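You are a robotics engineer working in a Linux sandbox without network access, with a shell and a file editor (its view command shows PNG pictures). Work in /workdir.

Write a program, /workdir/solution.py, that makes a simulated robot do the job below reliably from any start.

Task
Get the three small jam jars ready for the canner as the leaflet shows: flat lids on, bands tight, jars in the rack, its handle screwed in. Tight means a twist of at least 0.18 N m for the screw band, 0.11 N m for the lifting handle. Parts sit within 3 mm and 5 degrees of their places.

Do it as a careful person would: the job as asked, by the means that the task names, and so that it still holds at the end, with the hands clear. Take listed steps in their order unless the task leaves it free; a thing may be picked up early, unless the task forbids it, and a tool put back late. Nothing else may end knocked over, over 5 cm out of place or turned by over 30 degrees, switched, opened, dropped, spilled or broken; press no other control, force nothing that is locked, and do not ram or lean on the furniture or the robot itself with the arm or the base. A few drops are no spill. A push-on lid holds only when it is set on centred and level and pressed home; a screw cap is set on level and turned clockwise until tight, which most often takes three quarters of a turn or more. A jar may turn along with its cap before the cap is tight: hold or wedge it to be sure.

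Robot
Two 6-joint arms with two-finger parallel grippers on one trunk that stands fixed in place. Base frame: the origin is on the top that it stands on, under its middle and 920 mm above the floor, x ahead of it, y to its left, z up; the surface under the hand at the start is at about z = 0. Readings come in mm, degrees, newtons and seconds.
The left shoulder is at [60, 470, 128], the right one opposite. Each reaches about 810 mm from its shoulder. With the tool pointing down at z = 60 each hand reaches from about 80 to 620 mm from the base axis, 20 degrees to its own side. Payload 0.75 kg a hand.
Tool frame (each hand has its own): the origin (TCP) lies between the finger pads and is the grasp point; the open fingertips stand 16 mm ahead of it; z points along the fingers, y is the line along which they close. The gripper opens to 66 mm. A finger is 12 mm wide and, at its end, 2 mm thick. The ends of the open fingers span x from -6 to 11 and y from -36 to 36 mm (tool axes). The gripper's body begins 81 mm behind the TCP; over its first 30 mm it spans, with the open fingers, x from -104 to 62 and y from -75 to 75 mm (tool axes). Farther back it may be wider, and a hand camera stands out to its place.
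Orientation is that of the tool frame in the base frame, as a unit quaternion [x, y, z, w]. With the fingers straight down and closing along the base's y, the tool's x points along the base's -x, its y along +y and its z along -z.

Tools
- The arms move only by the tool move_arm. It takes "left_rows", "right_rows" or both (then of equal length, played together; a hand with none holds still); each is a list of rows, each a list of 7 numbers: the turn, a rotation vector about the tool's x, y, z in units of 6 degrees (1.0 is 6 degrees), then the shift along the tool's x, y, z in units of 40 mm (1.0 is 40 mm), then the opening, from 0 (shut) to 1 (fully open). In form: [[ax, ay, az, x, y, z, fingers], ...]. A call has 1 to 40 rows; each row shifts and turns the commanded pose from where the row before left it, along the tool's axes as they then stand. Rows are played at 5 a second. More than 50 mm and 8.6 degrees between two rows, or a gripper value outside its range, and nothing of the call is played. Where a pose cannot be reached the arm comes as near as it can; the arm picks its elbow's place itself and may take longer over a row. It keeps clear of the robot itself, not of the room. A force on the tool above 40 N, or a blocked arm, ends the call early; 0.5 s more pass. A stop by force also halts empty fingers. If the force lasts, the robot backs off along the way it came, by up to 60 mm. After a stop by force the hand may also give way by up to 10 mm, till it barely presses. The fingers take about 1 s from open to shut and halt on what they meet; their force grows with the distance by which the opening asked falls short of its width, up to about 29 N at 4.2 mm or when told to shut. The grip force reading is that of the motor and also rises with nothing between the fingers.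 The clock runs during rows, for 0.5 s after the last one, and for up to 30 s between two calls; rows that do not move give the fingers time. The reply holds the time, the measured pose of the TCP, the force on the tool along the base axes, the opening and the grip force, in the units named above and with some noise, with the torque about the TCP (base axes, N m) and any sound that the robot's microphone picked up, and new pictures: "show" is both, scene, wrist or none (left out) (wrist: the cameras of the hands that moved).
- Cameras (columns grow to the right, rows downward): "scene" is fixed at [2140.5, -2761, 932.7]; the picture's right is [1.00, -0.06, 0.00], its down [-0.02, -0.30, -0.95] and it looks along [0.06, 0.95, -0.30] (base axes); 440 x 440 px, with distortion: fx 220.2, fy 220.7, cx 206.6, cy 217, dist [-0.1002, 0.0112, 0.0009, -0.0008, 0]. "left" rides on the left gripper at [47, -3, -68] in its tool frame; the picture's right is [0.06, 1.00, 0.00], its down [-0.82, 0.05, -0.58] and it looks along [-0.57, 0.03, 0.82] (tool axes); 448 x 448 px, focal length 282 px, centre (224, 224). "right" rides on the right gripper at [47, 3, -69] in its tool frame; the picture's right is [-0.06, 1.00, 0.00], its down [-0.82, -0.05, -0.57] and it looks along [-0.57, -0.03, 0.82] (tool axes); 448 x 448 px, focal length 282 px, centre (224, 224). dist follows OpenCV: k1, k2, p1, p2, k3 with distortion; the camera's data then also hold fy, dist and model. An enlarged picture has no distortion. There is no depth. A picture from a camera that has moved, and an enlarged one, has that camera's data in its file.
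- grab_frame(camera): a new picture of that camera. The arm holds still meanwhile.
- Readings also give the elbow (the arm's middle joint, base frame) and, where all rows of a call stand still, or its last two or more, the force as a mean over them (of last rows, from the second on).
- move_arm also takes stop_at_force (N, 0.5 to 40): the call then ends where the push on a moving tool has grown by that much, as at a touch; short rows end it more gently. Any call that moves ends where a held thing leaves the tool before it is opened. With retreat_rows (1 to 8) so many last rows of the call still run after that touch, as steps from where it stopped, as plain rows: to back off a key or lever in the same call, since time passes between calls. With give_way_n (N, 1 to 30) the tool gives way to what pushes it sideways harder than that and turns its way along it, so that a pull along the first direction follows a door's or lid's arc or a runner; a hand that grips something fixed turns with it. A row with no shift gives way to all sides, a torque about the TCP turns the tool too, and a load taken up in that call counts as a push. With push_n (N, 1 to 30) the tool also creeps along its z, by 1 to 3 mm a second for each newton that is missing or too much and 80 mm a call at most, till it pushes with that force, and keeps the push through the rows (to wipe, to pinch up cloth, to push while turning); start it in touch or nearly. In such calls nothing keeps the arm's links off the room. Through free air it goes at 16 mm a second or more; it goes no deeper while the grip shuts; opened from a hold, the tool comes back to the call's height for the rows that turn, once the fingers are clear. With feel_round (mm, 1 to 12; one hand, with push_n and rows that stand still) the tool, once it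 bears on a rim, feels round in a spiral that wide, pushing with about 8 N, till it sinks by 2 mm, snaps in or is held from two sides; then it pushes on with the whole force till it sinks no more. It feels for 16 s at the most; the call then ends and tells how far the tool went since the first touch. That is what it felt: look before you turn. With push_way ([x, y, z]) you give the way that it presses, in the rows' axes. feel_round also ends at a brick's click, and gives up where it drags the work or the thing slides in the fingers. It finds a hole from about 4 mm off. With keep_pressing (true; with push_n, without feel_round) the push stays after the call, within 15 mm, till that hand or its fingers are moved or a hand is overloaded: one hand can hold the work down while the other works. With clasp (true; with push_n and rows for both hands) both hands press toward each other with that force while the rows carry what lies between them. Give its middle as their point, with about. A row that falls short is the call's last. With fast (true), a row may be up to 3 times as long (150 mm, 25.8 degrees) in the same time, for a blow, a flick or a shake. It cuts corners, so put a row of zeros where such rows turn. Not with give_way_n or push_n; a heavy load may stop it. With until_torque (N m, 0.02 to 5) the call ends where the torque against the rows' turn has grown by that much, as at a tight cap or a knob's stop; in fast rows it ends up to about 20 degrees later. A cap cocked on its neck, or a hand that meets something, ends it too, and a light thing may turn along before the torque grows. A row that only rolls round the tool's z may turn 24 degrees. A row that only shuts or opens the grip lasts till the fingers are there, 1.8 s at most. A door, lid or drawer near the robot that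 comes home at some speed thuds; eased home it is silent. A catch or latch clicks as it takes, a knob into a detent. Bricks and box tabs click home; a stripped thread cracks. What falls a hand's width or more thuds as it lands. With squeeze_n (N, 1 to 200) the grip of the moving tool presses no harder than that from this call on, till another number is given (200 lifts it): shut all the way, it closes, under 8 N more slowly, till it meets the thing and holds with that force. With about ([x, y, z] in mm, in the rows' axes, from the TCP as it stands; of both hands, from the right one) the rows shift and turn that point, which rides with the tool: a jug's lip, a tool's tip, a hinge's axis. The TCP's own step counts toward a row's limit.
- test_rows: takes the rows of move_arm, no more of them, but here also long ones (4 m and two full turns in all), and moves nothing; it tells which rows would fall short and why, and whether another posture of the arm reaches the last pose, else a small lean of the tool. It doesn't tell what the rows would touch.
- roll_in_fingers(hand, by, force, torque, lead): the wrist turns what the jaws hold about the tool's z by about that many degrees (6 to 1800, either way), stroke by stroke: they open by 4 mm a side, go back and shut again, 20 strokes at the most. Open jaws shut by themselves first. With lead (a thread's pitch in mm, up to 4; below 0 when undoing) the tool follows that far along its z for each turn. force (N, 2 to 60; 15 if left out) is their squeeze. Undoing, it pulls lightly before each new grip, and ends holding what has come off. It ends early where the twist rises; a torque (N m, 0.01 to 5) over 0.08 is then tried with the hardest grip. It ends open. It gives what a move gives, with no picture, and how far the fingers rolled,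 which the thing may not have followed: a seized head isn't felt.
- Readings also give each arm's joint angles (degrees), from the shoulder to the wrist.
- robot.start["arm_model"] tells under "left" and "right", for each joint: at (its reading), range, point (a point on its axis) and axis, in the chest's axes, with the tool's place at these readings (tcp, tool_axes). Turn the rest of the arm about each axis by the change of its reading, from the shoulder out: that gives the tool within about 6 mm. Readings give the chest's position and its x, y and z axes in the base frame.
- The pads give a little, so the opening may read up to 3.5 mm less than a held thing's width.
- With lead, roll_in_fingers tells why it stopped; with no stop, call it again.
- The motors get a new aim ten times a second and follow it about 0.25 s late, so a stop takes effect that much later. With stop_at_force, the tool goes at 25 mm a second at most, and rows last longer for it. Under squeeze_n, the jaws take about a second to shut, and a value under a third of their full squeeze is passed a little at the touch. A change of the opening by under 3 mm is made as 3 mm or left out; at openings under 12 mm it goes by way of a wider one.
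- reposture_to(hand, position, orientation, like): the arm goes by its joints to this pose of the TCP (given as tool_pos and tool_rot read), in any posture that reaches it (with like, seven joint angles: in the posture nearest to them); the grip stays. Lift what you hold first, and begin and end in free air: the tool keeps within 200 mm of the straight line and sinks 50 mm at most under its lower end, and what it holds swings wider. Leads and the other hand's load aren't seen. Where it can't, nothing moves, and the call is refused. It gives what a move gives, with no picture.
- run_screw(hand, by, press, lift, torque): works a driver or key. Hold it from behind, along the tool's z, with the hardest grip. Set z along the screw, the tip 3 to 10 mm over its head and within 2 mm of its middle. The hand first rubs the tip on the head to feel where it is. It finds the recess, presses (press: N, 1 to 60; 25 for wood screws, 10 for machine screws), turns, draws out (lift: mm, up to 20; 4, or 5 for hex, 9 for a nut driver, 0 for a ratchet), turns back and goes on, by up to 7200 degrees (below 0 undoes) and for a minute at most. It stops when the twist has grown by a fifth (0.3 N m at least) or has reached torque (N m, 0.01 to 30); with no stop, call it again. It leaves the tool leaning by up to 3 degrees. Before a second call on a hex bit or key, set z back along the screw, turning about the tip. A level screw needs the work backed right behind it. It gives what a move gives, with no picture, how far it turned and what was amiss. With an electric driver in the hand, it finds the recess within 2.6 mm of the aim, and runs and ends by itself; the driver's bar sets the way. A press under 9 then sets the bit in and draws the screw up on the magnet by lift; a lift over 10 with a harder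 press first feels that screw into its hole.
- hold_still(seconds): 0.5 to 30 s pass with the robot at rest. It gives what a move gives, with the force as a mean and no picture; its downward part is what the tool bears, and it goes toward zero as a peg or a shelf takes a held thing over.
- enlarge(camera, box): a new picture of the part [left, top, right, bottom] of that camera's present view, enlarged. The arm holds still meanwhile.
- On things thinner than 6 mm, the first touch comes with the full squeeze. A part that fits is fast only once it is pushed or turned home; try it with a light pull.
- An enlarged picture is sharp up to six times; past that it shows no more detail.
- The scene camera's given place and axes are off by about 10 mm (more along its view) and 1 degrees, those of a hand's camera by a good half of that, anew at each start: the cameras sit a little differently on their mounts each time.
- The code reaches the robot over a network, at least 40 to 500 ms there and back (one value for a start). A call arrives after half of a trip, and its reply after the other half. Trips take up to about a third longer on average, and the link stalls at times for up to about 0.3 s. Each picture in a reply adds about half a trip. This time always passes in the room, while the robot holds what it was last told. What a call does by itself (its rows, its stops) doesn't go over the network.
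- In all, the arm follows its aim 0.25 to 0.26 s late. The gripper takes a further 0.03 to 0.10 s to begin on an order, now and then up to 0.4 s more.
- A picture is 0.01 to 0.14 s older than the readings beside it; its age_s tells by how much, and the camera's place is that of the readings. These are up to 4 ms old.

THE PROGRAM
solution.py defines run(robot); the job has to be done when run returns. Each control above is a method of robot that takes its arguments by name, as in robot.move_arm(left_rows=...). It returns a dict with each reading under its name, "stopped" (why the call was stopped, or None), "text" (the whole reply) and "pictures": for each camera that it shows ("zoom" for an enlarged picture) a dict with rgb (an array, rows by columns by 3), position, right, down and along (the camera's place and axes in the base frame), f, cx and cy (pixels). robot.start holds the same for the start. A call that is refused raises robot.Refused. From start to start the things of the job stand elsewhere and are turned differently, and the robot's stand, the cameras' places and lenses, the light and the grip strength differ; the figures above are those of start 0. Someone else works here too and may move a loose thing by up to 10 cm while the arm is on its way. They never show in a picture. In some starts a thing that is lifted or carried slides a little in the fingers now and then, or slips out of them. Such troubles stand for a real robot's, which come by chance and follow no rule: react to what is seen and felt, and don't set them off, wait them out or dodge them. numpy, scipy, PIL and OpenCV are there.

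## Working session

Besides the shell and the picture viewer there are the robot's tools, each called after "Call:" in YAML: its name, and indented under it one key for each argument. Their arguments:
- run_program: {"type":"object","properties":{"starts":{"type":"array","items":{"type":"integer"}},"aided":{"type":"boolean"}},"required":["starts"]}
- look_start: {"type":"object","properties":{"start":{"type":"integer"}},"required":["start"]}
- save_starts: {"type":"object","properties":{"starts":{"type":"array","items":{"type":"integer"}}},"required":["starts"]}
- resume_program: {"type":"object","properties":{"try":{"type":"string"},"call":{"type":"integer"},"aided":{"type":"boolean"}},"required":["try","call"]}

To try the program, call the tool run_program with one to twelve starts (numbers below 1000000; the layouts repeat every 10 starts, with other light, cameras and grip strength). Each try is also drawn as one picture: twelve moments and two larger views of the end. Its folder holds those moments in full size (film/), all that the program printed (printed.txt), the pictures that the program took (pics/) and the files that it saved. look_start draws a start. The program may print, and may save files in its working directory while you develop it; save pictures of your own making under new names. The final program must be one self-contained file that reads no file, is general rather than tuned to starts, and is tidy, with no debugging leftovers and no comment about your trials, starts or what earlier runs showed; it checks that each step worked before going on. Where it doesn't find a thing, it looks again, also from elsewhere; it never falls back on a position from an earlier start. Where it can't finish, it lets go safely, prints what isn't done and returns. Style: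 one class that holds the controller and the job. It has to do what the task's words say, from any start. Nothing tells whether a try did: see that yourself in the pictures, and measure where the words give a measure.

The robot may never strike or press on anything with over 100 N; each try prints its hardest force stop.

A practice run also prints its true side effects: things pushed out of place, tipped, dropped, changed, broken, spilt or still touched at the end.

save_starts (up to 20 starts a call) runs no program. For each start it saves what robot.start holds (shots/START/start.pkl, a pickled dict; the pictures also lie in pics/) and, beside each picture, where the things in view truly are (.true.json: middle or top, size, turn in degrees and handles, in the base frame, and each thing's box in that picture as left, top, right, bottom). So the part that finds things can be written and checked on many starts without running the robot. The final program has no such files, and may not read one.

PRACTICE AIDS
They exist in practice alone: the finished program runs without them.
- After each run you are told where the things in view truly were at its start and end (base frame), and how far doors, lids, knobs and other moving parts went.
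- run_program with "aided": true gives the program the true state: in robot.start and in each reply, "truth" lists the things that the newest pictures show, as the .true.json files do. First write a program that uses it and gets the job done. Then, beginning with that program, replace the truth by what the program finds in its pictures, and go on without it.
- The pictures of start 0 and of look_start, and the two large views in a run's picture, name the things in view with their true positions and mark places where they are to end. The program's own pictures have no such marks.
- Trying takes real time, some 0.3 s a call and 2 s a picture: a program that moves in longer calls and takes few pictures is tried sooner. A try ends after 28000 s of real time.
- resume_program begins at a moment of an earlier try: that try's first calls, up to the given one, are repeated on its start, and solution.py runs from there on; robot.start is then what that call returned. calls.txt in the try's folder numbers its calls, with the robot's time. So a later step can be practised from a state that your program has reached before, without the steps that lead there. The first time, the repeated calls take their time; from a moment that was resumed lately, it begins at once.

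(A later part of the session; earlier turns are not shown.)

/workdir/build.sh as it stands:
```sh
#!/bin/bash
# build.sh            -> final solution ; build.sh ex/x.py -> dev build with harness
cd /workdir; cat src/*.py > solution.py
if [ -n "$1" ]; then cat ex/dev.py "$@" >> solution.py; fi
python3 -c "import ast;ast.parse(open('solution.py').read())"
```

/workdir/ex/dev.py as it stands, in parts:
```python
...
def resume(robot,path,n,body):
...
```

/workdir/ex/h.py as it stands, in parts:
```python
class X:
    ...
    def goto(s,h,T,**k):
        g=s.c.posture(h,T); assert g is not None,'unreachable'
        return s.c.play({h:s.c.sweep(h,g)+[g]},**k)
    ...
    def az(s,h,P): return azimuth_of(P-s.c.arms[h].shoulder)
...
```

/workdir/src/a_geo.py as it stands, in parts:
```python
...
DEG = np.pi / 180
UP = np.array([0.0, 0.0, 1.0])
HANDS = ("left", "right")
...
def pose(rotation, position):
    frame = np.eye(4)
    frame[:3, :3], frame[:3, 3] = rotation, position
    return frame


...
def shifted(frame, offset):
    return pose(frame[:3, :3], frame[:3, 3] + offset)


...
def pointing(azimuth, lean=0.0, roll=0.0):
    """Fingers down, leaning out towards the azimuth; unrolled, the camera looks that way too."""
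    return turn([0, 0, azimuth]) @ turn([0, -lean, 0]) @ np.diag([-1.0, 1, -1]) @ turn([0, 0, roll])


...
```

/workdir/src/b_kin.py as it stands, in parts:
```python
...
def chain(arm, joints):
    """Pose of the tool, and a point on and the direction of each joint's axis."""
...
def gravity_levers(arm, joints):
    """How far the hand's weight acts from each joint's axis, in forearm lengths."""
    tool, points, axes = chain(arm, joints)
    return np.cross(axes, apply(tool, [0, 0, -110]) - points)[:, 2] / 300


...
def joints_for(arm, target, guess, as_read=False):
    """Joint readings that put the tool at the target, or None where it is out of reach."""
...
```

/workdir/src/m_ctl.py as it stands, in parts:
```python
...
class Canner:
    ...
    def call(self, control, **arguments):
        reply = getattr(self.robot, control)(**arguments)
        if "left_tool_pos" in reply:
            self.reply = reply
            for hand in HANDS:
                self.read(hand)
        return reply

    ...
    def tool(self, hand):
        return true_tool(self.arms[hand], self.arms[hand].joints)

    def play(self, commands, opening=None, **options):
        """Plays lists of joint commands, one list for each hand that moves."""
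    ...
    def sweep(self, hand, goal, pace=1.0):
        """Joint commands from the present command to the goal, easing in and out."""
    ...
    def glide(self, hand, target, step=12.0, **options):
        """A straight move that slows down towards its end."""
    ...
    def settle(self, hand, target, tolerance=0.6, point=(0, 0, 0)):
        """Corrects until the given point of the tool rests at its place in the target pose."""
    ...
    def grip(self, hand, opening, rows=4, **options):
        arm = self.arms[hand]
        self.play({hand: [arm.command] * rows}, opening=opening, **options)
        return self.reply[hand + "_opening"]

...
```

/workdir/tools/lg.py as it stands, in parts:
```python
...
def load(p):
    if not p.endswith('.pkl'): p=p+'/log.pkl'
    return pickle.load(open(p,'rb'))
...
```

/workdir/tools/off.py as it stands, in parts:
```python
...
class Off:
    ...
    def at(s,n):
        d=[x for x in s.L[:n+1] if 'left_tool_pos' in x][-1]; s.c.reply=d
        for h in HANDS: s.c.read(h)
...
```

```bash
cd /workdir && cat src/m_ctl.py ex/h.py ex/dev.py ex/x5.py
```

```text
# ---------------------------------------------------------------- controller and job

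# How far a joint rests behind its command by friction, and how far gravity pulls it off.
FRICTION_LAG = np.array([0.2, 0.85, 0.45, 0.1, 0.22, 0.25]) * DEG
GRAVITY_LAG = np.array([0, 0.5, 0, 0, 0, 0]) * DEG
# Reach, azimuth inwards, height, lean, roll and side tilt (degrees) of the first look round.
SURVEY = [(200, 5, 330, -8, 0, 0), (190, 45, 330, -8, 0, 0), (190, 90, 330, -8, 0, 0),
          (300, 78, 300, 0, 0, 0), (320, 55, 250, 5, -15, 14), (340, 35, 310, -14, -50, 0),
          (310, 35, 250, 0, 60, -12), (300, 45, 290, 15, 150, 0), (270, 55, 300, 0, 70, 0)]


class Setback(Exception):
    """A step did not go as planned."""


class Canner:
    def __init__(self, robot):
        self.robot = robot
        self.reply = robot.start
        self.arms = {hand: new_arm(robot.start, hand) for hand in HANDS}
        for hand, arm in self.arms.items():
            arm.opening, arm.lag = 1.0, np.zeros((2, 6))
            self.read(hand)
            arm.command = arm.joints.copy()

    # ------------------------------------------------------------ moving

    def call(self, control, **arguments):
        reply = getattr(self.robot, control)(**arguments)
        if "left_tool_pos" in reply:
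            self.reply = reply
            for hand in HANDS:
                self.read(hand)
        return reply

    def read(self, hand):
        arm = self.arms[hand]
        joints = np.array(self.reply[hand + "_joint angles"])[JOINTS] * DEG
        read = pose(chain(arm, joints)[0][:3, :3], self.reply[hand + "_tool_pos"])
        finer = joints_for(arm, read, joints, as_read=True)
        arm.joints = joints if finer is None else finer

    def tool(self, hand):
        return true_tool(self.arms[hand], self.arms[hand].joints)

    def play(self, commands, opening=None, **options):
        """Plays lists of joint commands, one list for each hand that moves."""
        rows = {}
        for hand, path in commands.items():
            arm = self.arms[hand]
            if opening is not None:
                arm.opening = float(np.clip(opening / FULL_OPENING, 0, 1))
            frames = [chain(arm, joints)[0] for joints in [arm.command, *path]]
            steps = [inverse(a) @ b for a, b in zip(frames, frames[1:])]
            rows[hand] = [[*(turn_vector(step[:3, :3]) / (6 * DEG)).tolist(),
                           *(step[:3, 3] / 40).tolist(), arm.opening] for step in steps]
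        count = max(map(len, rows.values()))
        for hand in rows:
            rows[hand] += [[0] * 6 + [self.arms[hand].opening]] * (count - len(rows[hand]))
        for first in range(0, count, 40):
            reply = self.call("move_arm", **{hand + "_rows": rows[hand][first:first + 40]
                                             for hand in rows}, **options)
            if reply["stopped"]:
                break
        for hand, path in commands.items():
            arm = self.arms[hand]
            arm.command = arm.joints.copy() if reply["stopped"] else path[-1]
        return reply

    def anchor(self, hand, joints):
        """Goes to a posture by absolute command, so that the commanded pose is known."""
        arm = self.arms[hand]
        frame = chain(arm, joints)[0]
        self.call("reposture_to", hand=hand, position=frame[:3, 3].tolist(),
                  orientation=Rotation.from_matrix(frame[:3, :3]).as_quat().tolist(),
                  like=np.insert(joints / DEG, 2, 0).tolist())
        arm.command = joints

    def sweep(self, hand, goal, pace=1.0):
        """Joint commands from the present command to the goal, easing in and out."""
        arm = self.arms[hand]
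        count = 2
        while True:
            share = (1 - np.cos(np.linspace(0, np.pi, count + 1))) / 2
            path = arm.command + share[:, None] * (goal - arm.command)
            frames = [chain(arm, joints)[0] for joints in path]
            steps = np.array([difference(b, a) for a, b in zip(frames, frames[1:])])
            excess = max(np.linalg.norm(steps[:, :3], axis=1).max() / 46,
                         np.linalg.norm(steps[:, 3:], axis=1).max() / (8.2 * DEG)) / pace
            if excess <= 1:
                return list(path[1:])
            count = int(np.ceil(count * excess))

    def posture(self, hand, target, roll=0.0):
        """Joint readings for a true tool pose with the elbow up, or None."""
        arm = self.arms[hand]
        waist = azimuth_of(target[:3, 3] - arm.shoulder) * arm.axes[0, 2]
        guess = np.array([waist, 0, 85 * DEG, 0, 90 * DEG, 0])
        ahead = chain(arm, guess)[0]
        twist = ahead[:3, :3].T @ turn(turn_between(target[:3, 2], ahead[:3, 2])) @ target[:3, 0]
        guess[5] = azimuth_of(twist) * np.sign(chain(arm, guess)[2][5] @ ahead[:3, 2])
        return joints_for(arm, target, guess)

    def lead(self, hand, path):
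        """Commands that make the joints follow a path in spite of friction and gravity."""
        arm = self.arms[hand]
        commands, before = [], arm.joints
        ahead = arm.command - arm.joints + GRAVITY_LAG * -gravity_levers(arm, arm.joints)
        for joints in path:
            moving = np.abs(joints - before) > 0.02 * DEG
            wanted = np.where(joints > before, FRICTION_LAG + arm.lag[0], arm.lag[1] - FRICTION_LAG)
            ahead = np.where(moving, wanted, ahead)
            before = np.where(moving, joints, before)
            commands.append(joints + ahead + GRAVITY_LAG * gravity_levers(arm, joints))
        return commands

    def follow(self, hand, frames, rest=1, **options):
        """Takes the true tool through these poses, one a row."""
        arm = self.arms[hand]
        path = [arm.joints]
        for frame in frames:
            path.append(joints_for(arm, frame, path[-1]))
            if path[-1] is None:
                raise Setback("a pose is out of reach")
        commands = self.lead(hand, path[1:])
        reply = self.play({hand: commands + commands[-1:] * rest}, **options)
        if not reply["stopped"] and not options.keys() & {"stop_at_force", "push_n"}:
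            moved = arm.joints - path[0]
            miss = np.clip(path[-1] - arm.joints, -0.4 * DEG, 0.4 * DEG)
            for way, sign in enumerate((1, -1)):
                asked = sign * (path[-1] - path[-2]) > 0.02 * DEG
                arm.lag[way] += np.where(asked & (sign * moved > -0.02 * DEG), 0.5 * miss, 0)
            arm.lag = np.clip(arm.lag, -0.8 * DEG, 0.8 * DEG)
        return reply

    def glide(self, hand, target, step=12.0, **options):
        """A straight move that slows down towards its end."""
        start = self.tool(hand)
        change = difference(target, start)
        count = int(np.ceil(1.5 * max(np.linalg.norm(change[:3]) / step,
                                      np.linalg.norm(change[3:]) / (5 * DEG), 0.5)))
        shares = np.sin(np.linspace(0, np.pi / 2, count + 1)[1:])
        return self.follow(hand, [nudged(start, change * share) for share in shares], **options)

    def settle(self, hand, target, tolerance=0.6, point=(0, 0, 0)):
        """Corrects until the given point of the tool rests at its place in the target pose."""
        for _ in range(7):
            tool = self.tool(hand)
            miss = np.linalg.norm((apply(tool, point) - apply(target, point)) * [1, 1, 0.5])
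            if miss < tolerance and angle_between(tool[:3, 2], target[:3, 2]) < 0.8 * DEG:
                break
            self.glide(hand, target)
        return miss

    def grip(self, hand, opening, rows=4, **options):
        arm = self.arms[hand]
        self.play({hand: [arm.command] * rows}, opening=opening, **options)
        return self.reply[hand + "_opening"]

    # ------------------------------------------------------------ looking

    def look(self, hand, point=None, radius=0.0):
        """A new view from the hand; enlarged round a point if one is given."""
        if point is None:
            return self.view_of(hand, self.call("grab_frame", camera=hand)["pictures"][hand])
        arm = self.arms[hand]
        whole = SimpleNamespace(camera=self.tool(hand) @ true_mount(arm), lens=arm.lens)
        spots = project(whole, point + radius * np.vstack([np.eye(3), -np.eye(3)]) @ whole.camera[:3, :3].T)
        half = np.clip(np.ptp(spots, axis=0).max() / 2, 40, arm.frame_size / 2)
        middle = np.clip(spots.mean(0), half, arm.frame_size - half)
        box = np.r_[middle - half, middle + half].astype(int).tolist()
        return self.view_of(hand, self.call("enlarge", camera=hand, box=box)["pictures"]["zoom"])


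    def view_of(self, hand, picture):
        arm = self.arms[hand]
        joints = joints_for(arm, stated_camera(picture) @ inverse(arm.mount), arm.joints, as_read=True)
        joints = arm.joints if joints is None else joints
        tool = true_tool(arm, joints)
        return SimpleNamespace(hand=hand, rgb=np.ascontiguousarray(picture["rgb"], np.uint8), lens=lens_of(picture),
                               joints=joints, tool=tool, camera=tool @ true_mount(arm),
                               opening=self.reply[hand + "_opening"])

    def outlook(self, hand, reach, azimuth, height, lean=0, roll=0, side=0):
        """A tool pose given from the hand's shoulder, mirrored for the left hand."""
        mirror = DEG if hand == "right" else -DEG
        place = self.arms[hand].shoulder * [1, 1, 0] + reach * level(azimuth * mirror) + height * UP
        rotation = pointing(azimuth * mirror, lean * DEG) @ turn([side * mirror, 0, 0])
        return pose(rotation @ turn([0, 0, roll * mirror]), place)

    def survey(self):
        views = []
        for hand in HANDS:
            self.anchor(hand, self.posture(hand, self.outlook(hand, *SURVEY[0])))
        for entry in SURVEY:
            goals = {hand: self.posture(hand, self.outlook(hand, *entry)) for hand in HANDS}
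            reply = self.play({hand: self.sweep(hand, goal) + [goal] * 2 for hand, goal in goals.items()},
                              show="wrist")
            views += [self.view_of(hand, reply["pictures"][hand]) for hand in HANDS]
        return views

    def calibrate(self, views):
        adjust(self.arms, views, grain_matches(views, rough=True), [200, 60, 20, 6, 2, 1, 0.6])
        return adjust(self.arms, views, grain_matches(views, rough=False), [1, 0.6, 0.4, 0.4])
class X:
    def __init__(s,c,R): s.c=c; s.R=R
    def near(s,n,p): return min(s.R.things(n),key=lambda t:np.linalg.norm(np.subtract(t['centre'][:2],p[:2])))
    def goto(s,h,T,**k):
        g=s.c.posture(h,T); assert g is not None,'unreachable'
        return s.c.play({h:s.c.sweep(h,g)+[g]},**k)
    def home(s,h): s.goto(h,s.c.outlook(h,230,50,300))
    def az(s,h,P): return azimuth_of(P-s.c.arms[h].shoulder)
    def lookat(s,h,P,d,el,rad,daz=0):
        az=s.az(h,P)+daz*DEG; Rr=pointing(az,(90-el-15)*DEG)
        eye=P-d*(level(az)*np.cos(el*DEG)-UP*np.sin(el*DEG))
        s.goto(h,pose(Rr,eye-Rr@s.c.arms[h].mount[:3,3])); return s.c.look(h,P,rad)
    def locate(s,h,kind,name,p,z,piv,rad,d=230):
        t=s.near(name,p); G=pose(turn([0,0,(t['yaw']+90)*DEG]),[*t['centre'][:2],z]); P=apply(G,piv*UP)
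        vs=[s.lookat(h,P,d,80,rad),s.lookat(h,P,d+20,60,rad,15)]
        F,sc=fit_part(vs,SHAPES[kind],G,[5,5,1],[.003,.003,.03 if kind=='rack' else 0],piv); print(kind,F[:3,3],F[:3,3]-G[:3,3],round(sc,2)); return F
    def state(s,h,txt=''):
        r=s.c.reply; T=s.c.tool(h); a=s.c.arms[h]
        print('[%d] %s'%(len(s.R.log)-1,txt),T[:3,3],'ax',T[:2,2]/DEG,'F',r[h+'_ft_force'],'M',r[h+'_moment'],'op',r[h+'_opening'],r[h+'_grip_force'],'roll %.1f lag %.1f'%(a.joints[5]/DEG,(a.command-a.joints)[5]/DEG))
    def truth(s,h,P,names=('rack','jar','lid','band','handle'),r=30):
        s.c.look(h)
        print('     truth',[(t['name'].split()[-1],t['centre'],t['yaw'],t['tilt']) for t in s.R.truth if t['name'].split()[-1] in names and (np.linalg.norm(np.subtract(t['centre'][:2],P[:2]))<r or t['name']=='canning rack')])
    def pick(s,h,kind,F,gz,piv,rad,roll=0,lean=0,up=90):
        c=s.c; P=apply(F,gz*UP); T=pose(pointing(s.az(h,P),lean*DEG,roll*DEG),P)
        s.goto(h,shifted(T,(up+20)*UP),opening=66); c.glide(h,shifted(T,45*UP)); m=c.settle(h,shifted(T,45*UP)); c.glide(h,T,8)
        print('  settle %.2f'%m,'after descent',c.tool(h)[:3,3]-P); c.settle(h,T,1); c.grip(h,0,6); s.state(h,'gripped')
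        held=inverse(c.tool(h))@F; c.glide(h,shifted(T,up*UP)); s.state(h,'lifted')
        return s.inhand(h,kind,held,gz,piv,rad)
    def inhand(s,h,kind,held,gz,piv,rad):
        c=s.c; v=c.look(h); G=v.tool@held
        F,sc=fit_part([v],SHAPES[kind],G,[2,1,2],[.02,.08,0],gz if gz<piv else piv,v.tool[:3,:3]); new=inverse(v.tool)@F
        print('  in hand',apply(new,piv*UP),new[:2,2]/DEG,'was',apply(held,piv*UP),held[:2,2]/DEG,round(sc,2)); return new
    def over(s,h,held,P,roll=0,lean=0):
        T=pose(pointing(s.az(h,P),lean*DEG,roll*DEG),[0,0,0]); T=pose(turn(turn_between((T@held)[:3,2],UP)),[0,0,0])@T
        return shifted(T,P-(T@held)[:3,3])
    def place(s,h,held,P,hover,roll=0,lean=0,up=60,past=1.0):
        c=s.c; T=s.over(h,held,P,roll,lean); s.goto(h,shifted(T,up*UP)); c.glide(h,shifted(T,hover*UP)); n=len(s.R.log)
        m=c.settle(h,shifted(T,hover*UP),.5,held[:3,3]); print('  settle %.2f in %d'%(m,len(s.R.log)-n)); s.state(h,'hover')
        c.glide(h,shifted(T,-past*UP),3); s.state(h,'down'); print('  foot off',apply(c.tool(h),held[:3,3])-P); return T


# ======== dev harness
import pickle, time
np.set_printoptions(precision=2,suppress=True,linewidth=170)
class Logged:
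    def __init__(s,robot):
        s.r=robot; s.start=robot.start; s.Refused=robot.Refused; s.log=[]; s.owner=None; s.tag=None; s.truth=[]
        s.rec('start',{},robot.start)
    def rec(s,name,args,r):
        d={k:v for k,v in r.items() if k!='pictures'}
        d['pics']={k:{a:(b if a!='rgb' else cv2.imencode('.png',np.ascontiguousarray(b[...,::-1]))[1].tobytes()) for a,b in v.items()} for k,v in r.get('pictures',{}).items() if k!='scene'}
        d.update(call=name,args=args,n=len(s.log),tag=s.tag)
        if s.owner is not None and hasattr(s.owner,'arms'):
            d['before']={h:a.command.copy() for h,a in s.owner.arms.items() if hasattr(a,'command')}; d['errors']={h:a.errors.copy() for h,a in s.owner.arms.items()}
        if r.get('truth'): s.truth=r['truth']
        s.log.append(d)
    def __getattr__(s,name):
        def f(**a):
            r=getattr(s.r,name)(**a); s.rec(name,a,r)
            if r.get('stopped') and 'stop_at_force' not in a and 'until_torque' not in a: print('   [%d] %s STOPPED'%(len(s.log)-1,name),r['stopped'][:170])
            return r
        return f
    def save(s): pickle.dump(s.log,open('log.pkl','wb'))
    def things(s,name):
        out=[]
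        for d in s.log:
            ts=[t for t in d.get('truth',[]) if t['name']==name]
            out=ts+[o for o in out if all(np.linalg.norm(np.subtract(o['centre'],t['centre']))>25 for t in ts)]
        return out
def harness(robot,body,cls=None):
    R=Logged(robot); c=(cls or Canner)(R); R.owner=c
    try: body(c,R)
    finally: R.save()
def resume(robot,path,n,body):
    L=pickle.load(open('/workdir/runs/'+path+'/log.pkl','rb')); st=dict(L[0])
    st['pictures']={k:dict(p,rgb=cv2.imdecode(np.frombuffer(p['rgb'],np.uint8),1)[...,::-1]) for k,p in L[0]['pics'].items()}
    now=robot.start; R=Logged(robot); R.log=L[:n+1]; R.start=st; c=Canner(R); R.owner=c
    c.reply=now if 'left_tool_pos' in now else [d for d in R.log if 'left_tool_pos' in d][-1]
    for h,a in c.arms.items():
        a.errors=L[n+1]['errors'][h]; a.command=L[n+1]['before'][h]; c.read(h)
        rows=[d['args'][h+'_rows'] for d in R.log if h+'_rows' in d['args']]; a.opening=rows[-1][-1][-1]
    try: body(c,R)
    finally: R.save()
def body(c,R):
    x=X(c,R); h='left'; a=c.arms[h]; cup=np.array([178,24.])
    def tr(): return [(t['name'].split()[-1],t['centre'][2],t['yaw']) for t in R.truth if np.linalg.norm(np.subtract(t['centre'][:2],cup))<15 or t['name']=='canning rack']
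    def roll(deg,rate,**k):
        n=int(abs(deg)/rate); return c.play({h:[a.command+np.eye(6)[5]*np.sign(a.axes[5]@a.tool[:3,2])*deg*DEG*(i+1)/n for i in range(n)]},**k)
    def rep(t):
        r=c.reply; T=c.tool(h); print(t,T[:3,3].round(1),'F',r[h+'_ft_force'],'Mz',r[h+'_moment'][2],'lag %.1f'%((a.command-a.joints)[5]/DEG),tr(),(r['stopped'] or '')[:150])
    for s in range(4):
        for k in range(4):
            a.command=a.command+joints_for(a,shifted(c.tool(h),-.45*UP),a.joints)-a.joints
            r=roll(30,6); rep('turn')
            if abs(r[h+'_moment'][2])>.4: return
        T=c.tool(h); c.grip(h,66); T=swung(T,T[:3,3],120*DEG*UP); c.glide(h,T); c.settle(h,T); c.grip(h,0); 
        a.command=a.command+joints_for(a,shifted(c.tool(h),-(5 if s<2 else 10)*UP),a.joints)-a.joints*1 if 0 else a.command
        c.glide(h,shifted(c.tool(h),-(4 if s<1 else 9)*UP),3); rep('regrip')
def run(robot): resume(robot,'009_start0',102,body)
```

```bash
cd /workdir && ls v runs runs/009_start0 runs/009_start0/film runs/010_start0 && cat tools/off.py tools/lg.py tools/mont.py && cat runs/010_start0/printed.txt | head -40; cat ex/x4.py
```

```text
runs:
002_start1
003_start3
004_start0
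005_start10
005_start11
005_start12
005_start13
005_start14
005_start15
005_start16
005_start17
005_start18
005_start19
006_start21
006_start22
006_start28
007_start31
007_start32
007_start38
008_start1
009_start0
010_start0

runs/009_start0:
calls.txt
film
film.png
log.pkl
pics
printed.txt
solution.py
state.pkl

runs/009_start0/film:
00_0s.png
01_22s.png
02_44s.png
03_62s.png
04_80s.png
05_91s.png
06_111s.png
07_125s.png
08_148s.png
09_175s.png
10_232s.png
11_289s.png

runs/010_start0:
calls.txt
film
film.png
log.pkl
pics
printed.txt
solution.py

v:
a.png
import sys; sys.path.insert(0,'/workdir/tools')
from lg import *
import glob
for f in sorted(glob.glob('/workdir/src/*.py')): exec(compile(open(f).read(),f,'exec'),globals())
np.set_printoptions(precision=2,suppress=True,linewidth=170)
def pic(p):
    q=dict(p); q['rgb']=img(p)[...,::-1]; return q
class Off:
        s.L=L=load(path); st=dict(L[0]); st['pictures']={k:pic(p) for k,p in L[0]['pics'].items()}
        s.c=Canner(SimpleNamespace(start=st,Refused=Exception))
        e=[d['errors'] for d in L if 'errors' in d]
        if e:
            for h in HANDS: s.c.arms[h].errors=e[-1][h]
    def at(s,n):
        d=[x for x in s.L[:n+1] if 'left_tool_pos' in x][-1]; s.c.reply=d
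        for h in HANDS: s.c.read(h)
    def view(s,n,h=None):
        d=s.L[n]; s.at(n)
        if 'zoom' in d['pics']: v=s.c.view_of(d['args']['camera'],pic(d['pics']['zoom']))
        else:
            h=h or list(d['pics'])[0]; v=s.c.view_of(h,pic(d['pics'][h]))
        v.n=n; return v
    def views(s,a=0,b=10**6):
        return [s.view(d['n'],h) for d in s.L if a<=d['n']<b for h in d['pics']]
def circ(c,axis,r,n=90):
    axis=unit(axis); u=unit(np.cross(axis,[.3,1,.1])); w=np.cross(axis,u); t=np.arange(n)*2*np.pi/n
    return np.asarray(c)+r*(np.cos(t)[:,None]*u+np.sin(t)[:,None]*w)
def dots(im,v,P,col=(0,255,0),s=1):
    for p in project(v,P).reshape(-1,2):
        if np.abs(p).max()<5000: cv2.circle(im,(int(round((p[0]+.5)*s-.5)),int(round((p[1]+.5)*s-.5))),0 if s==1 else 1,col,-1)
def bgr(v,s=1): 
    im=np.ascontiguousarray(v.rgb[...,::-1]); return im if s==1 else cv2.resize(im,None,fx=s,fy=s,interpolation=cv2.INTER_CUBIC)
def show_fit(v,kind,F,s=1,txt=''):
    im=bgr(v,s); dots(im,v,outline(SHAPES[kind] if isinstance(kind,str) else kind,F,v.camera[:3,3])[0],s=s); cv2.putText(im,txt,(3,14),0,.5,(0,255,255)); return im
def tilt(F): return F[:2,2]/DEG
import pickle, cv2, numpy as np, glob, sys
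sys.path.insert(0,'/workdir/tools')
from mont import mont
def load(p):
    if not p.endswith('.pkl'): p=p+'/log.pkl'
    return pickle.load(open(p,'rb'))
def img(pic): return cv2.imdecode(np.frombuffer(pic['rgb'],np.uint8),1)
def alltruth(L):
    out=[]
    for d in L:
        for t in d.get('truth',[]):
            if not any(o['name']==t['name'] and np.allclose(o['centre'],t['centre'],atol=3) for o in out): out.append(t)
    return out
import sys, cv2, numpy as np
def mont(files, out, cols=3, size=None):
    ims=[]
    for f in files:
        im=cv2.imread(f) if isinstance(f,str) else f
        if size: im=cv2.resize(im,(size,size),interpolation=cv2.INTER_AREA if size<im.shape[0] else cv2.INTER_CUBIC)
        im=im.copy()
        if isinstance(f,str): cv2.putText(im,'/'.join(f.split('/')[-3:]).replace('pics/','')[-34:],(3,12),0,0.4,(0,255,255),1)
        ims.append(im)
    h=max(i.shape[0] for i in ims); w=max(i.shape[1] for i in ims)
    rows=(len(ims)+cols-1)//cols
    M=np.zeros((rows*h,cols*w,3),np.uint8)
    for k,i in enumerate(ims):
        M[k//cols*h:k//cols*h+i.shape[0],k%cols*w:k%cols*w+i.shape[1]]=i
    cv2.imwrite(out,M)
if __name__=='__main__':
    mont(sys.argv[4:],sys.argv[1],int(sys.argv[2]),int(sys.argv[3]) or None)
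turn [174.   23.   97.9] F [-0.1, 3.2, 5.3] Mz 0.06 lag -0.4 [('rack', 17.0, 93.0), ('jar', 46.0, -14.0), ('lid', 84.0, 78.0), ('band', 88.0, 41.0)] 
turn [173.6  23.1  97.5] F [0.0, 3.6, 5.9] Mz 0.03 lag -0.3 [('rack', 17.0, 93.0), ('jar', 46.0, -14.0), ('lid', 85.0, 77.0), ('band', 87.0, 11.0)] 
turn [173.5  23.   97. ] F [0.0, 1.8, 6.0] Mz 0.06 lag -0.7 [('rack', 17.0, 93.0), ('jar', 46.0, -15.0), ('lid', 85.0, 77.0), ('band', 87.0, -19.0)] 
turn [173.2  22.8  96.6] F [0.1, -0.8, 5.1] Mz 0.06 lag -0.2 [('rack', 17.0, 93.0), ('jar', 46.0, -17.0), ('lid', 85.0, 74.0), ('band', 86.0, -49.0)] 
regrip [173.8  22.   96.3] F [0.1, 1.8, 15.5] Mz -0.06 lag 0.1 [('rack', 17.0, 93.0), ('jar', 46.0, -18.0), ('lid', 84.0, 74.0), ('band', 86.0, -49.0)] 
turn [175.4  21.8  95.8] F [2.2, -1.9, 12.2] Mz 0.08 lag -0.3 [('rack', 17.0, 93.0), ('jar', 46.0, -19.0), ('lid', 84.0, 72.0), ('band', 86.0, -78.0)] 
turn [175.5  21.8  95.4] F [1.0, -2.4, 10.7] Mz 0.08 lag -0.1 [('rack', 17.0, 93.0), ('jar', 46.0, -20.0), ('lid', 84.0, 72.0), ('band', 85.0, -109.0)] 
turn [175.3  21.6  95. ] F [0.4, 1.0, 8.4] Mz 0.08 lag -0.6 [('rack', 17.0, 93.0), ('jar', 46.0, -20.0), ('lid', 84.0, 71.0), ('band', 85.0, -138.0)] 
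turn [175.1  21.4  94.6] F [0.9, -1.9, 8.0] Mz 0.05 lag -0.2 [('rack', 17.0, 93.0), ('jar', 46.0, -20.0), ('lid', 84.0, 71.0), ('band', 85.0, -168.0)] 
regrip [175.9  22.3  91.9] F [0.0, -0.1, 17.0] Mz 0.06 lag 0.1 [('rack', 17.0, 93.0), ('jar', 46.0, -21.0), ('lid', 84.0, 71.0), ('band', 85.0, -170.0)] 
turn [176.4  22.3  91.4] F [-1.4, 7.1, 10.9] Mz 0.07 lag -0.2 [('rack', 17.0, 93.0), ('jar', 46.0, -20.0), ('lid', 84.0, 71.0), ('band', 84.0, 161.0)] 
turn [176.9  22.2  90.7] F [-0.4, 0.7, 11.2] Mz 0.06 lag -0.3 [('rack', 17.0, 93.0), ('jar', 46.0, -20.0), ('lid', 84.0, 71.0), ('band', 84.0, 131.0)] 
turn [177.2  21.9  90.2] F [-1.1, 1.3, 9.1] Mz 0.02 lag -0.5 [('rack', 17.0, 93.0), ('jar', 46.0, -20.0), ('lid', 84.0, 71.0), ('band', 83.0, 101.0)] 
turn [177.3  21.2  89.6] F [0.2, 0.6, 10.2] Mz 0.05 lag -0.4 [('rack', 17.0, 93.0), ('jar', 46.0, -20.0), ('lid', 84.0, 71.0), ('band', 83.0, 71.0)] 
regrip [176.6  20.7  89.6] F [-1.1, 0.4, 18.5] Mz 0.08 lag 0.1 [('rack', 17.0, 93.0), ('jar', 46.0, -20.0), ('lid', 84.0, 71.0), ('band', 83.0, 71.0)] 
turn [176.2  20.4  89.1] F [-1.7, 3.5, 14.9] Mz 0.04 lag -0.6 [('rack', 17.0, 93.0), ('jar', 46.0, -20.0), ('lid', 84.0, 71.0), ('band', 82.0, 41.0)] 
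turn [175.7  20.7  88.6] F [-2.5, 5.7, 13.6] Mz -0.02 lag -0.6 [('rack', 17.0, 93.0), ('jar', 46.0, -20.0), ('lid', 84.0, 71.0), ('band', 82.0, 11.0)] 
turn [175.4  21.2  88.1] F [-3.1, 6.6, 15.3] Mz 0.07 lag -0.5 [('rack', 17.0, 93.0), ('jar', 46.0, -20.0), ('lid', 84.0, 71.0), ('band', 82.0, -19.0)] 
turn [175.7  21.6  87.7] F [-2.2, 4.1, 16.1] Mz 0.14 lag -0.4 [('rack', 17.0, 93.0), ('jar', 46.0, -38.0), ('lid', 84.0, 53.0), ('band', 82.0, -48.0)] 
regrip [175.6  21.1  86.3] F [0.3, 1.4, 17.1] Mz -0.02 lag 0.5 [('rack', 17.0, 93.0), ('jar', 46.0, -38.0), ('lid', 84.0, 53.0), ('band', 82.0, -48.0)] 
def body(c,R):
    x=X(c,R); c.calibrate(c.survey()); x.home('left'); x.home('right'); h='right'
    rack=x.locate(h,'rack','canning rack',[150,0],0,20,95,260)
    cups=[apply(rack,p+RACK_FLOOR*UP) for p in CUP_SPOTS]; print(cups); cup=max(cups,key=lambda p:p[0]+p[1])
    jar=x.locate(h,'jar','small jam jar',[327,-220],0,60,55,200)
    held=x.pick(h,'jar',jar,50,68,50,up=110); T=x.place(h,held,cup,28,up=100)
    c.grip(h,66); c.glide(h,shifted(T,100*UP)); x.truth(h,cup); x.home(h); h='left'
    jar=x.locate(h,'jar','small jam jar',cup,8,60,55,200); print('jar-cup',jar[:3,3]-cup)
    lid=x.locate(h,'lid','flat lid',[256,160],24,3,40,190)
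    held=x.pick(h,'lid',lid,14,3,40); T=x.place(h,held,apply(jar,76*UP),6,past=0)
    c.grip(h,66); c.glide(h,shifted(T,70*UP)); x.truth(h,cup)
    band=x.locate(h,'band','screw band',[103,284],10,15,45,190)
    held=x.pick(h,'band',band,18,15,45); T=x.place(h,held,apply(jar,67*UP),16,past=0); x.truth(h,cup)
    pickle.dump(dict(errors={k:a.errors for k,a in c.arms.items()},jar=jar,rack=rack,held=held,command={k:a.command for k,a in c.arms.items()},n=len(R.log)-1),open('state.pkl','wb'))
    for k in range(5):
        r=c.call('roll_in_fingers',hand=h,by=120,force=25,torque=0.25,lead=3); x.state(h,'rolled'); print('    ',r['stopped'],[l for l in r['text'].split('\n') if not l.startswith(('left_','right_','chest','time'))]); x.truth(h,cup)
def run(robot): harness(robot,body)
```

```bash
cd /workdir && python3 -c "
import pickle
L=pickle.load(open('runs/009_start0/log.pkl','rb'))
print(L[0]['arm_model']['left'])
print(L[50]['text'])
print(L[50]['truth'][:3])
"
```

```text
{'at': [4.65, -9.18, 0.0, 92.29, -0.08, 97.41, 4.57], 'range': [[-175.0, 175.0], [-104.0, 70.0], [0.0, 0.0], [2.0, 178.0], [-175.0, 175.0], [-105.0, 126.0], [-175.0, 175.0]], 'point': [[60.0, 470.0, -48.0], [60.0, 470.0, 0.0], [60.0, 470.0, 0.0], [70.9, 469.1, 305.7], [268.8, 453.0, 329.7], [367.7, 445.0, 341.7], [366.8, 445.2, 237.0]], 'axis': [[0.0, 0.0, -1.0], [0.081, 0.9967, 0.0], [0.0, 0.0, 0.0], [0.081, 0.9967, 0.0], [-0.9895, 0.0804, -0.12], [0.0808, 0.9967, 0.0013], [0.0089, -0.002, 1.0]], 'slides': [False, False, False, False, False, False, False], 'tcp': [366.0, 445.4, 142.0], 'tool_axes': [[-1.0, 0.0003, 0.0081], [0.0003, 1.0, 0.002], [-0.0081, 0.002, -1.0]]}
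time_s: 103.5
left_tool_pos: [213.3, 290.3, 298.0]
left_tool_rot: [0.424, 0.906, 0.007, 0.015]
left_ft_force: [-0.4, 0.4, 0.2]
left_moment: [0.06, 0.04, -0.02]
left_opening: 66.0
left_grip_force: 0.0
left_joint angles: [50.8, -22.4, 0.0, 99.0, -1.6, 102.3, 0.2]
left_elbow: [22.0, 515.9, 428.0]
right_tool_pos: [202.2, -283.8, 296.4]
right_tool_rot: [-0.429, 0.901, 0.047, -0.032]
right_ft_force: [3.4, 5.0, 3.5]
right_moment: [0.17, -0.1, -0.01]
right_opening: 66.0
right_grip_force: 0.0
right_joint angles: [47.2, -21.5, 0.0, 98.8, 6.6, 104.0, -2.3]
right_elbow: [23.0, -510.0, 429.0]
right joints allow a turn about the tool's z of: [170.0, -170.0]
chest position: [0.1, -0.0, 127.9]
chest axes: [[1.0, 0.0, 0.0], [0.0, 1.0, 0.0], [0.0, 0.0, 1.0]]
[{'name': 'canning rack', 'centre': [157.0, -18.0, 17.0], 'size': [170.0, 170.0, 33.0], 'yaw': 93.0, 'tilt': 0, 'foot_top_z': [0.0, 33.0]}, {'name': 'small jam jar', 'centre': [178.0, 25.0, 46.0], 'size': [56.0, 56.0, 76.0], 'yaw': -13.0, 'tilt': 0, 'foot_top_z': [8.0, 84.0]}, {'name': 'flat lid', 'centre': [256.0, 160.0, 26.0], 'size': [49.0, 49.0, 4.0], 'yaw': 96.0, 'tilt': 0, 'foot_top_z': [24.0, 29.0]}]
```

View /workdir/runs/010_start0/film.png

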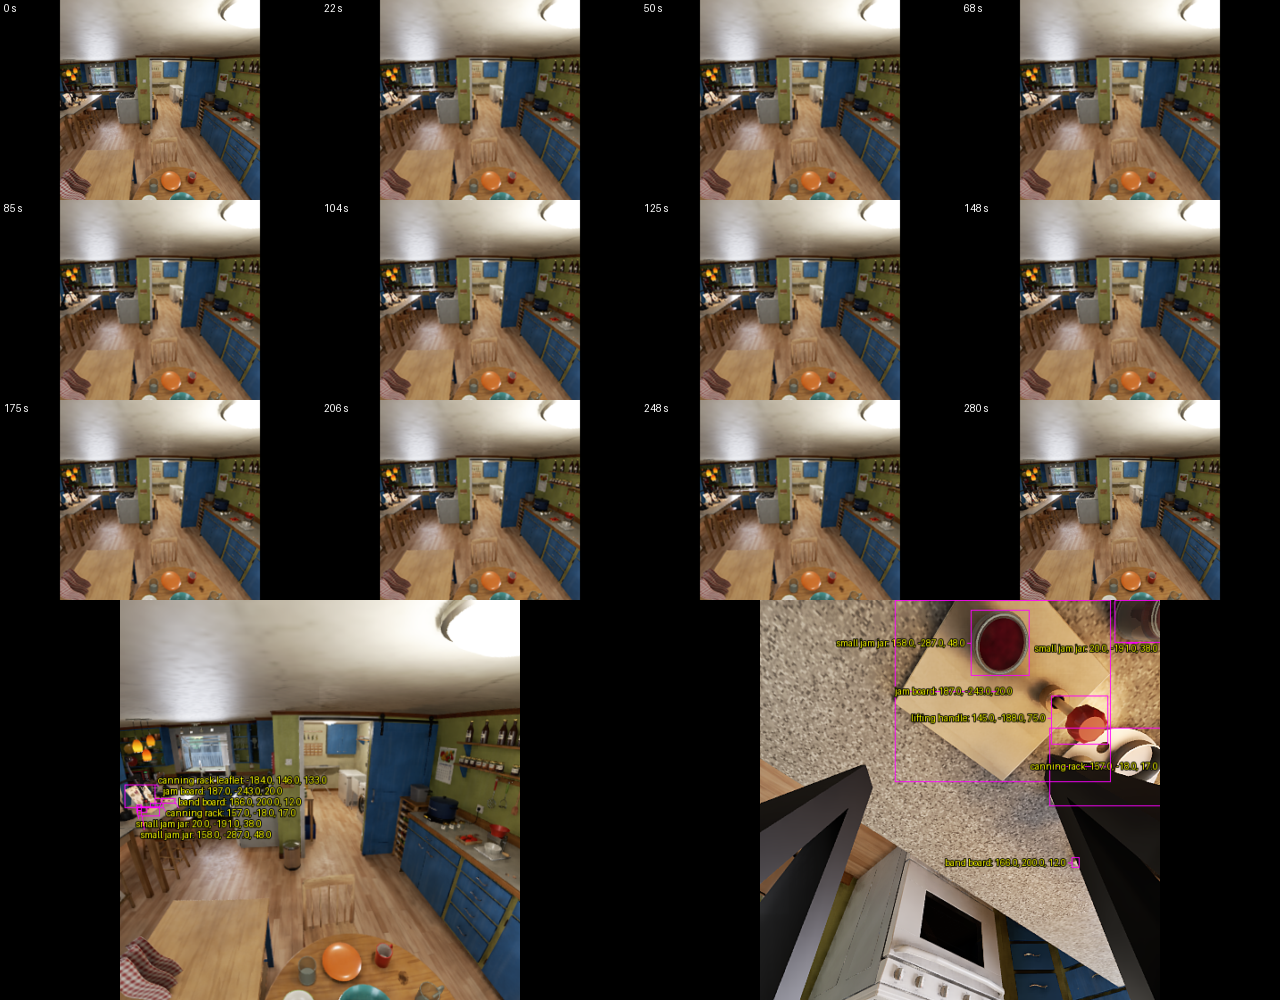

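```bash
cd /workdir/tools && cat > stiff.py <<'E'
from off import *
rows={h:[] for h in HANDS}
for run in ['009_start0','010_start0','008_start1']:
    o=Off('runs/'+run); L=o.L
    for n in range(3,len(L)-1):
        d=L[n]
        if d['call']!='move_arm' or 'before' not in L[n+1]: continue
        if run=='009_start0' and n>102: break
        if run=='010_start0' and n<=102: continue
        o.at(n)
        for h in HANDS:
            if h+'_rows' not in d['args']: continue
            a=o.c.arms[h]; T,P,A=chain(a,a.joints)
            F=np.array(d[h+'_ft_force']); M=np.array(d[h+'_moment'])
            tau=np.array([A[i]@(np.cross(T[:3,3]-P[i],F)/1000+M) for i in range(6)])
            rows[h].append(np.r_[(L[n+1]['before'][h]-a.joints)/DEG,tau,gravity_levers(a,a.joints)])
for h in HANDS:
    X=np.array(rows[h]); print(h,len(X))
    for i in range(6):
        A=np.c_[X[:,i],np.ones(len(X)),X[:,12+i]]; w=np.linalg.lstsq(A,X[:,6+i],rcond=None)[0]
        print(i,'tau = %.3f*lag + %.3f + %.3f*lever'%tuple(w),'res %.3f'%np.std(A@w-X[:,6+i]),'tau sd %.3f'%np.std(X[:,6+i]),'lag range',X[:,i].min().round(2),X[:,i].max().round(2))
E
python3 stiff.py; tail -5 ../runs/010_start0/calls.txt | cut -c1-200
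```

```text
left 123
0 tau = -0.501*lag + -0.000 + 0.000*lever res 0.264 tau sd 0.288 lag range -0.29 1.56
1 tau = -1.272*lag + -0.108 + 1.044*lever res 1.618 tau sd 2.193 lag range -2.53 1.3
2 tau = -3.194*lag + -0.184 + 0.483*lever res 1.091 tau sd 1.921 lag range -1.31 0.7
3 tau = 0.140*lag + -0.007 + -0.281*lever res 0.155 tau sd 0.157 lag range -0.8 0.87
4 tau = -0.200*lag + -0.024 + 6.282*lever res 0.967 tau sd 0.990 lag range -1.69 0.43
5 tau = -0.041*lag + 0.008 + 258.249*lever res 0.033 tau sd 0.036 lag range -0.75 1.41
right 61
0 tau = -0.430*lag + -0.005 + 0.000*lever res 0.229 tau sd 0.246 lag range -0.43 0.59
1 tau = -0.495*lag + -1.038 + -0.708*lever res 0.994 tau sd 1.132 lag range -2.72 0.26
2 tau = -2.728*lag + 3.019 + 3.872*lever res 1.322 tau sd 1.831 lag range -1.19 0.63
3 tau = 0.060*lag + -0.013 + 0.248*lever res 0.130 tau sd 0.131 lag range -0.65 0.35
4 tau = -0.321*lag + -0.169 + 7.005*lever res 0.919 tau sd 0.976 lag range -0.77 0.63
5 tau = -0.016*lag + -0.002 + -156.902*lever res 0.033 tau sd 0.034 lag range -0.54 1.0
153 274.9 s move_arm
154 275.9 s move_arm
155 276.9 s move_arm
156 278.5 s move_arm
157 280.3 s move_arm
```

```bash
cd /workdir && cat > ex/x6.py <<'E'
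def body(c,R):
    x=X(c,R); h='left'; a=c.arms[h]; cup=np.array([178,24.])
    def tr(): return [(t['name'].split()[-1],t['centre'],t['yaw'],t['tilt']) for t in R.truth if np.linalg.norm(np.subtract(t['centre'][:2],cup))<15 and t['name']!='flat lid' or t['name']=='canning rack']
    def rep(t):
        r=c.reply; T=c.tool(h); print(t,T[:3,3].round(1),'F',r[h+'_ft_force'],'M',r[h+'_moment'],'q6 %.1f'%(a.joints[5]/DEG),tr(),[l for l in r['text'].split('\n') if not l.startswith(('left_','right_','chest','time','truth','left joints'))])
    def rows(n,deg,**k): return c.call('move_arm',left_rows=[[0,0,deg/6,0,0,0,0]]*n,**k)
    rows(2,0); rep('start')
    for p in (10,20,30):
        rows(6,0,push_n=p,keep_pressing=True); rep('press %d'%p)
        for k in range(3):
            rows(5,2,push_n=p,keep_pressing=True); rep(' turn')
            if abs(c.reply[h+'_moment'][2])>.45: return
    c.call('hold_still',seconds=1); rep('still')
    rows(2,0); rep('plain')
def run(robot): resume(robot,'010_start0',156,body)
E
./build.sh ex/h.py ex/x6.py
```

```text
(no output)
```

Call:
resume_program:
  try: "runs/010_start0"
  call: 156
  aided: true

```text
start 0: the program ran to its end; ended at 297 s after 12 calls; force stops 1, the hardest at 42 N; side effects: wj jam0 is still touched; wj band0 is still touched; picture: runs/011_start0/film.png
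truly, at the start (base frame, mm): canning rack middle [157.0, -18.0, 17.0], turned 93.0 degrees; small jam jar middle [327.0, -220.0, 38.0], turned -46.0 degrees; small jam jar middle [20.0, -191.0, 38.0], turned 45.0 degrees; small jam jar middle [158.0, -287.0, 48.0], turned 97.0 degrees; jam board middle [187.0, -243.0, 20.0], turned 97.0 degrees; band board middle [166.0, 200.0, 12.0], turned 96.0 degrees
truly, at the end (base frame, mm): canning rack middle [158.0, -20.0, 17.0], turned 92.0 degrees; small jam jar middle [181.0, 21.0, 46.0], turned -90.0 degrees; flat lid middle [181.0, 21.0, 84.0], turned 1.0 degrees; small jam jar middle [20.0, -191.0, 38.0], turned 45.0 degrees; small jam jar middle [158.0, -287.0, 48.0], turned 97.0 degrees; screw band middle [181.0, 21.0, 81.0], turned -101.0 degrees; lifting handle middle [145.0, -188.0, 75.0], turned 97.0 degrees; band board middle [166.0, 200.0, 12.0], turned 96.0 degrees; jam board middle [187.0, -243.0, 20.0], turned 97.0 degrees; canning rack leaflet middle [-184.0, 146.0, 133.0], turned 91.0 degrees
.0, 0)] []
 turn [175.8  21.5  86.7] F [-1.5, 3.1, 11.7] M [-0.02, 0.0, 0.17] q6 -6.6 [('rack', [157.0, -18.0, 17.0], 93.0, 0), ('jar', [180.0, 23.0, 46.0], -47.0, 0), ('band', [180.0, 23.0, 82.0], -57.0, 0)] []
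 turn [175.7  21.6  86.4] F [0.6, 0.4, 12.9] M [0.22, 0.29, 0.17] q6 -16.3 [('rack', [157.0, -18.0, 17.0], 93.0, 0), ('jar', [180.0, 23.0, 46.0], -56.0, 0), ('band', [179.0, 23.0, 82.0], -66.0, 0)] []
 turn [175.8  21.   86.2] F [-0.2, 0.7, 13.9] M [0.29, 0.27, 0.24] q6 -26.1 [('rack', [157.0, -18.0, 17.0], 93.0, 0), ('jar', [180.0, 23.0, 46.0], -65.0, 0), ('band', [180.0, 23.0, 81.0], -76.0, 0)] []
press 20 [175.   19.2  81.9] F [-1.2, 3.8, 17.2] M [0.38, 0.19, -0.1] q6 -27.1 [('rack', [157.0, -18.0, 17.0], 93.0, 0), ('jar', [179.0, 23.0, 46.0], -64.0, 0), ('band', [179.0, 23.0, 81.0], -75.0, 0)] []
 turn [174.1  18.   80.8] F [-2.5, 2.4, 25.5] M [0.63, 0.79, 0.29] q6 -35.4 [('rack', [157.0, -18.0, 17.0], 93.0, 0), ('jar', [179.0, 23.0, 46.0], -68.0, 0), ('band', [179.0, 23.0, 81.0], -79.0, 0)] []
 turn [173.   18.2  80.7] F [-3.5, 6.7, 18.0] M [0.3, 0.58, 0.24] q6 -45.6 [('rack', [157.0, -18.0, 17.0], 93.0, 0), ('jar', [179.0, 23.0, 46.0], -78.0, 0), ('band', [179.0, 23.0, 82.0], -88.0, 0)] []
 turn [172.5  18.3  80.6] F [-2.8, 7.1, 18.2] M [0.38, 0.59, 0.29] q6 -55.6 [('rack', [157.0, -18.0, 17.0], 93.0, 0), ('jar', [179.0, 23.0, 46.0], -88.0, 0), ('band', [179.0, 23.0, 82.0], -98.0, 0)] []
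   [166] move_arm STOPPED stopped in row 5 (left hand): the force on the tool passed its limit at 42 N (the readings are from after the stop); the commanded pose is now the measured one
press 30 [172.6  18.2  80.6] F [-0.5, -0.6, 5.8] M [0.28, 0.18, 0.02] q6 -55.7 [('rack', [157.0, -18.0, 17.0], 93.0, 0), ('jar', [179.0, 23.0, 46.0], -88.0, 0), ('band', [179.0, 23.0, 82.0], -98.0, 0)] ['stops so far: 1, the hardest at 42 N', 'stopped in row 5 (left hand): the force on the tool passed its limit at 42 N (the readings are from after the stop); the commanded pose is now the measured one']
 turn [170.2  17.1  80.9] F [-5.4, 12.0, 34.2] M [1.71, 0.94, 0.31] q6 -63.9 [('rack', [157.0, -18.0, 17.0], 93.0, 0), ('jar', [179.0, 23.0, 46.0], -90.0, 0), ('band', [179.0, 23.0, 82.0], -100.0, 0)] ['stops so far: 1, the hardest at 42 N']
 turn [167.7  14.6  75.4] F [-7.4, 11.0, 30.2] M [1.18, 0.3, 0.54] q6 -73.2 [('rack', [158.0, -20.0, 17.0], 92.0, 0), ('jar', [181.0, 21.0, 46.0], -90.0, 0), ('band', [181.0, 21.0, 81.0], -101.0, 0)] ['stops so far: 1, the hardest at 42 N']
```

```bash
cd /workdir
cat > ex/x7.py <<'E'
def body(c,R):
    x=X(c,R); h='left'; a=c.arms[h]; cup=np.array([178,24.])
    def tr(): return [(t['name'].split()[-1],t['centre'],t['yaw'],t['tilt']) for t in R.truth if np.linalg.norm(np.subtract(t['centre'][:2],cup))<15 and t['name'] not in('flat lid',)]
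    def rep(t):
        r=c.reply; T=c.tool(h); print(t,T[:3,3].round(1),'F',r[h+'_ft_force'],'M',r[h+'_moment'],'lag',((a.command-a.joints)/DEG).round(1),*[(u[2],u[3]) for u in tr()])
    T=c.tool(h); c.grip(h,66); c.glide(h,shifted(T,40*UP)); c.grip(h,0,6)
    # press on the table with shut fingers
    P=np.array([300,60,16.]); T=pose(pointing(x.az(h,P)),P); x.goto(h,shifted(T,120*UP)); c.glide(h,shifted(T,8*UP)); c.settle(h,shifted(T,8*UP))
    R.tag='table'
    for z in (2,-2,-6,-10): c.glide(h,shifted(T,z*UP),3); rep('z %d'%z)
    base=a.command.copy()
    for j,amp in enumerate((.8,1,1,1.5,1.5,3)):
        for s in (1,-1,0):
            q=base+s*amp*DEG*np.eye(6)[j]; c.play({h:[(q+a.command)/2,q,q,q]}); rep('j%d %+d'%(j,s))
    R.tag=None
    c.play({h:c.sweep(h,joints_for(a,shifted(T,120*UP),a.joints))})
def run(robot): resume(robot,'010_start0',156,body)
E
./build.sh ex/h.py ex/x7.py
```

```text
(no output)
```

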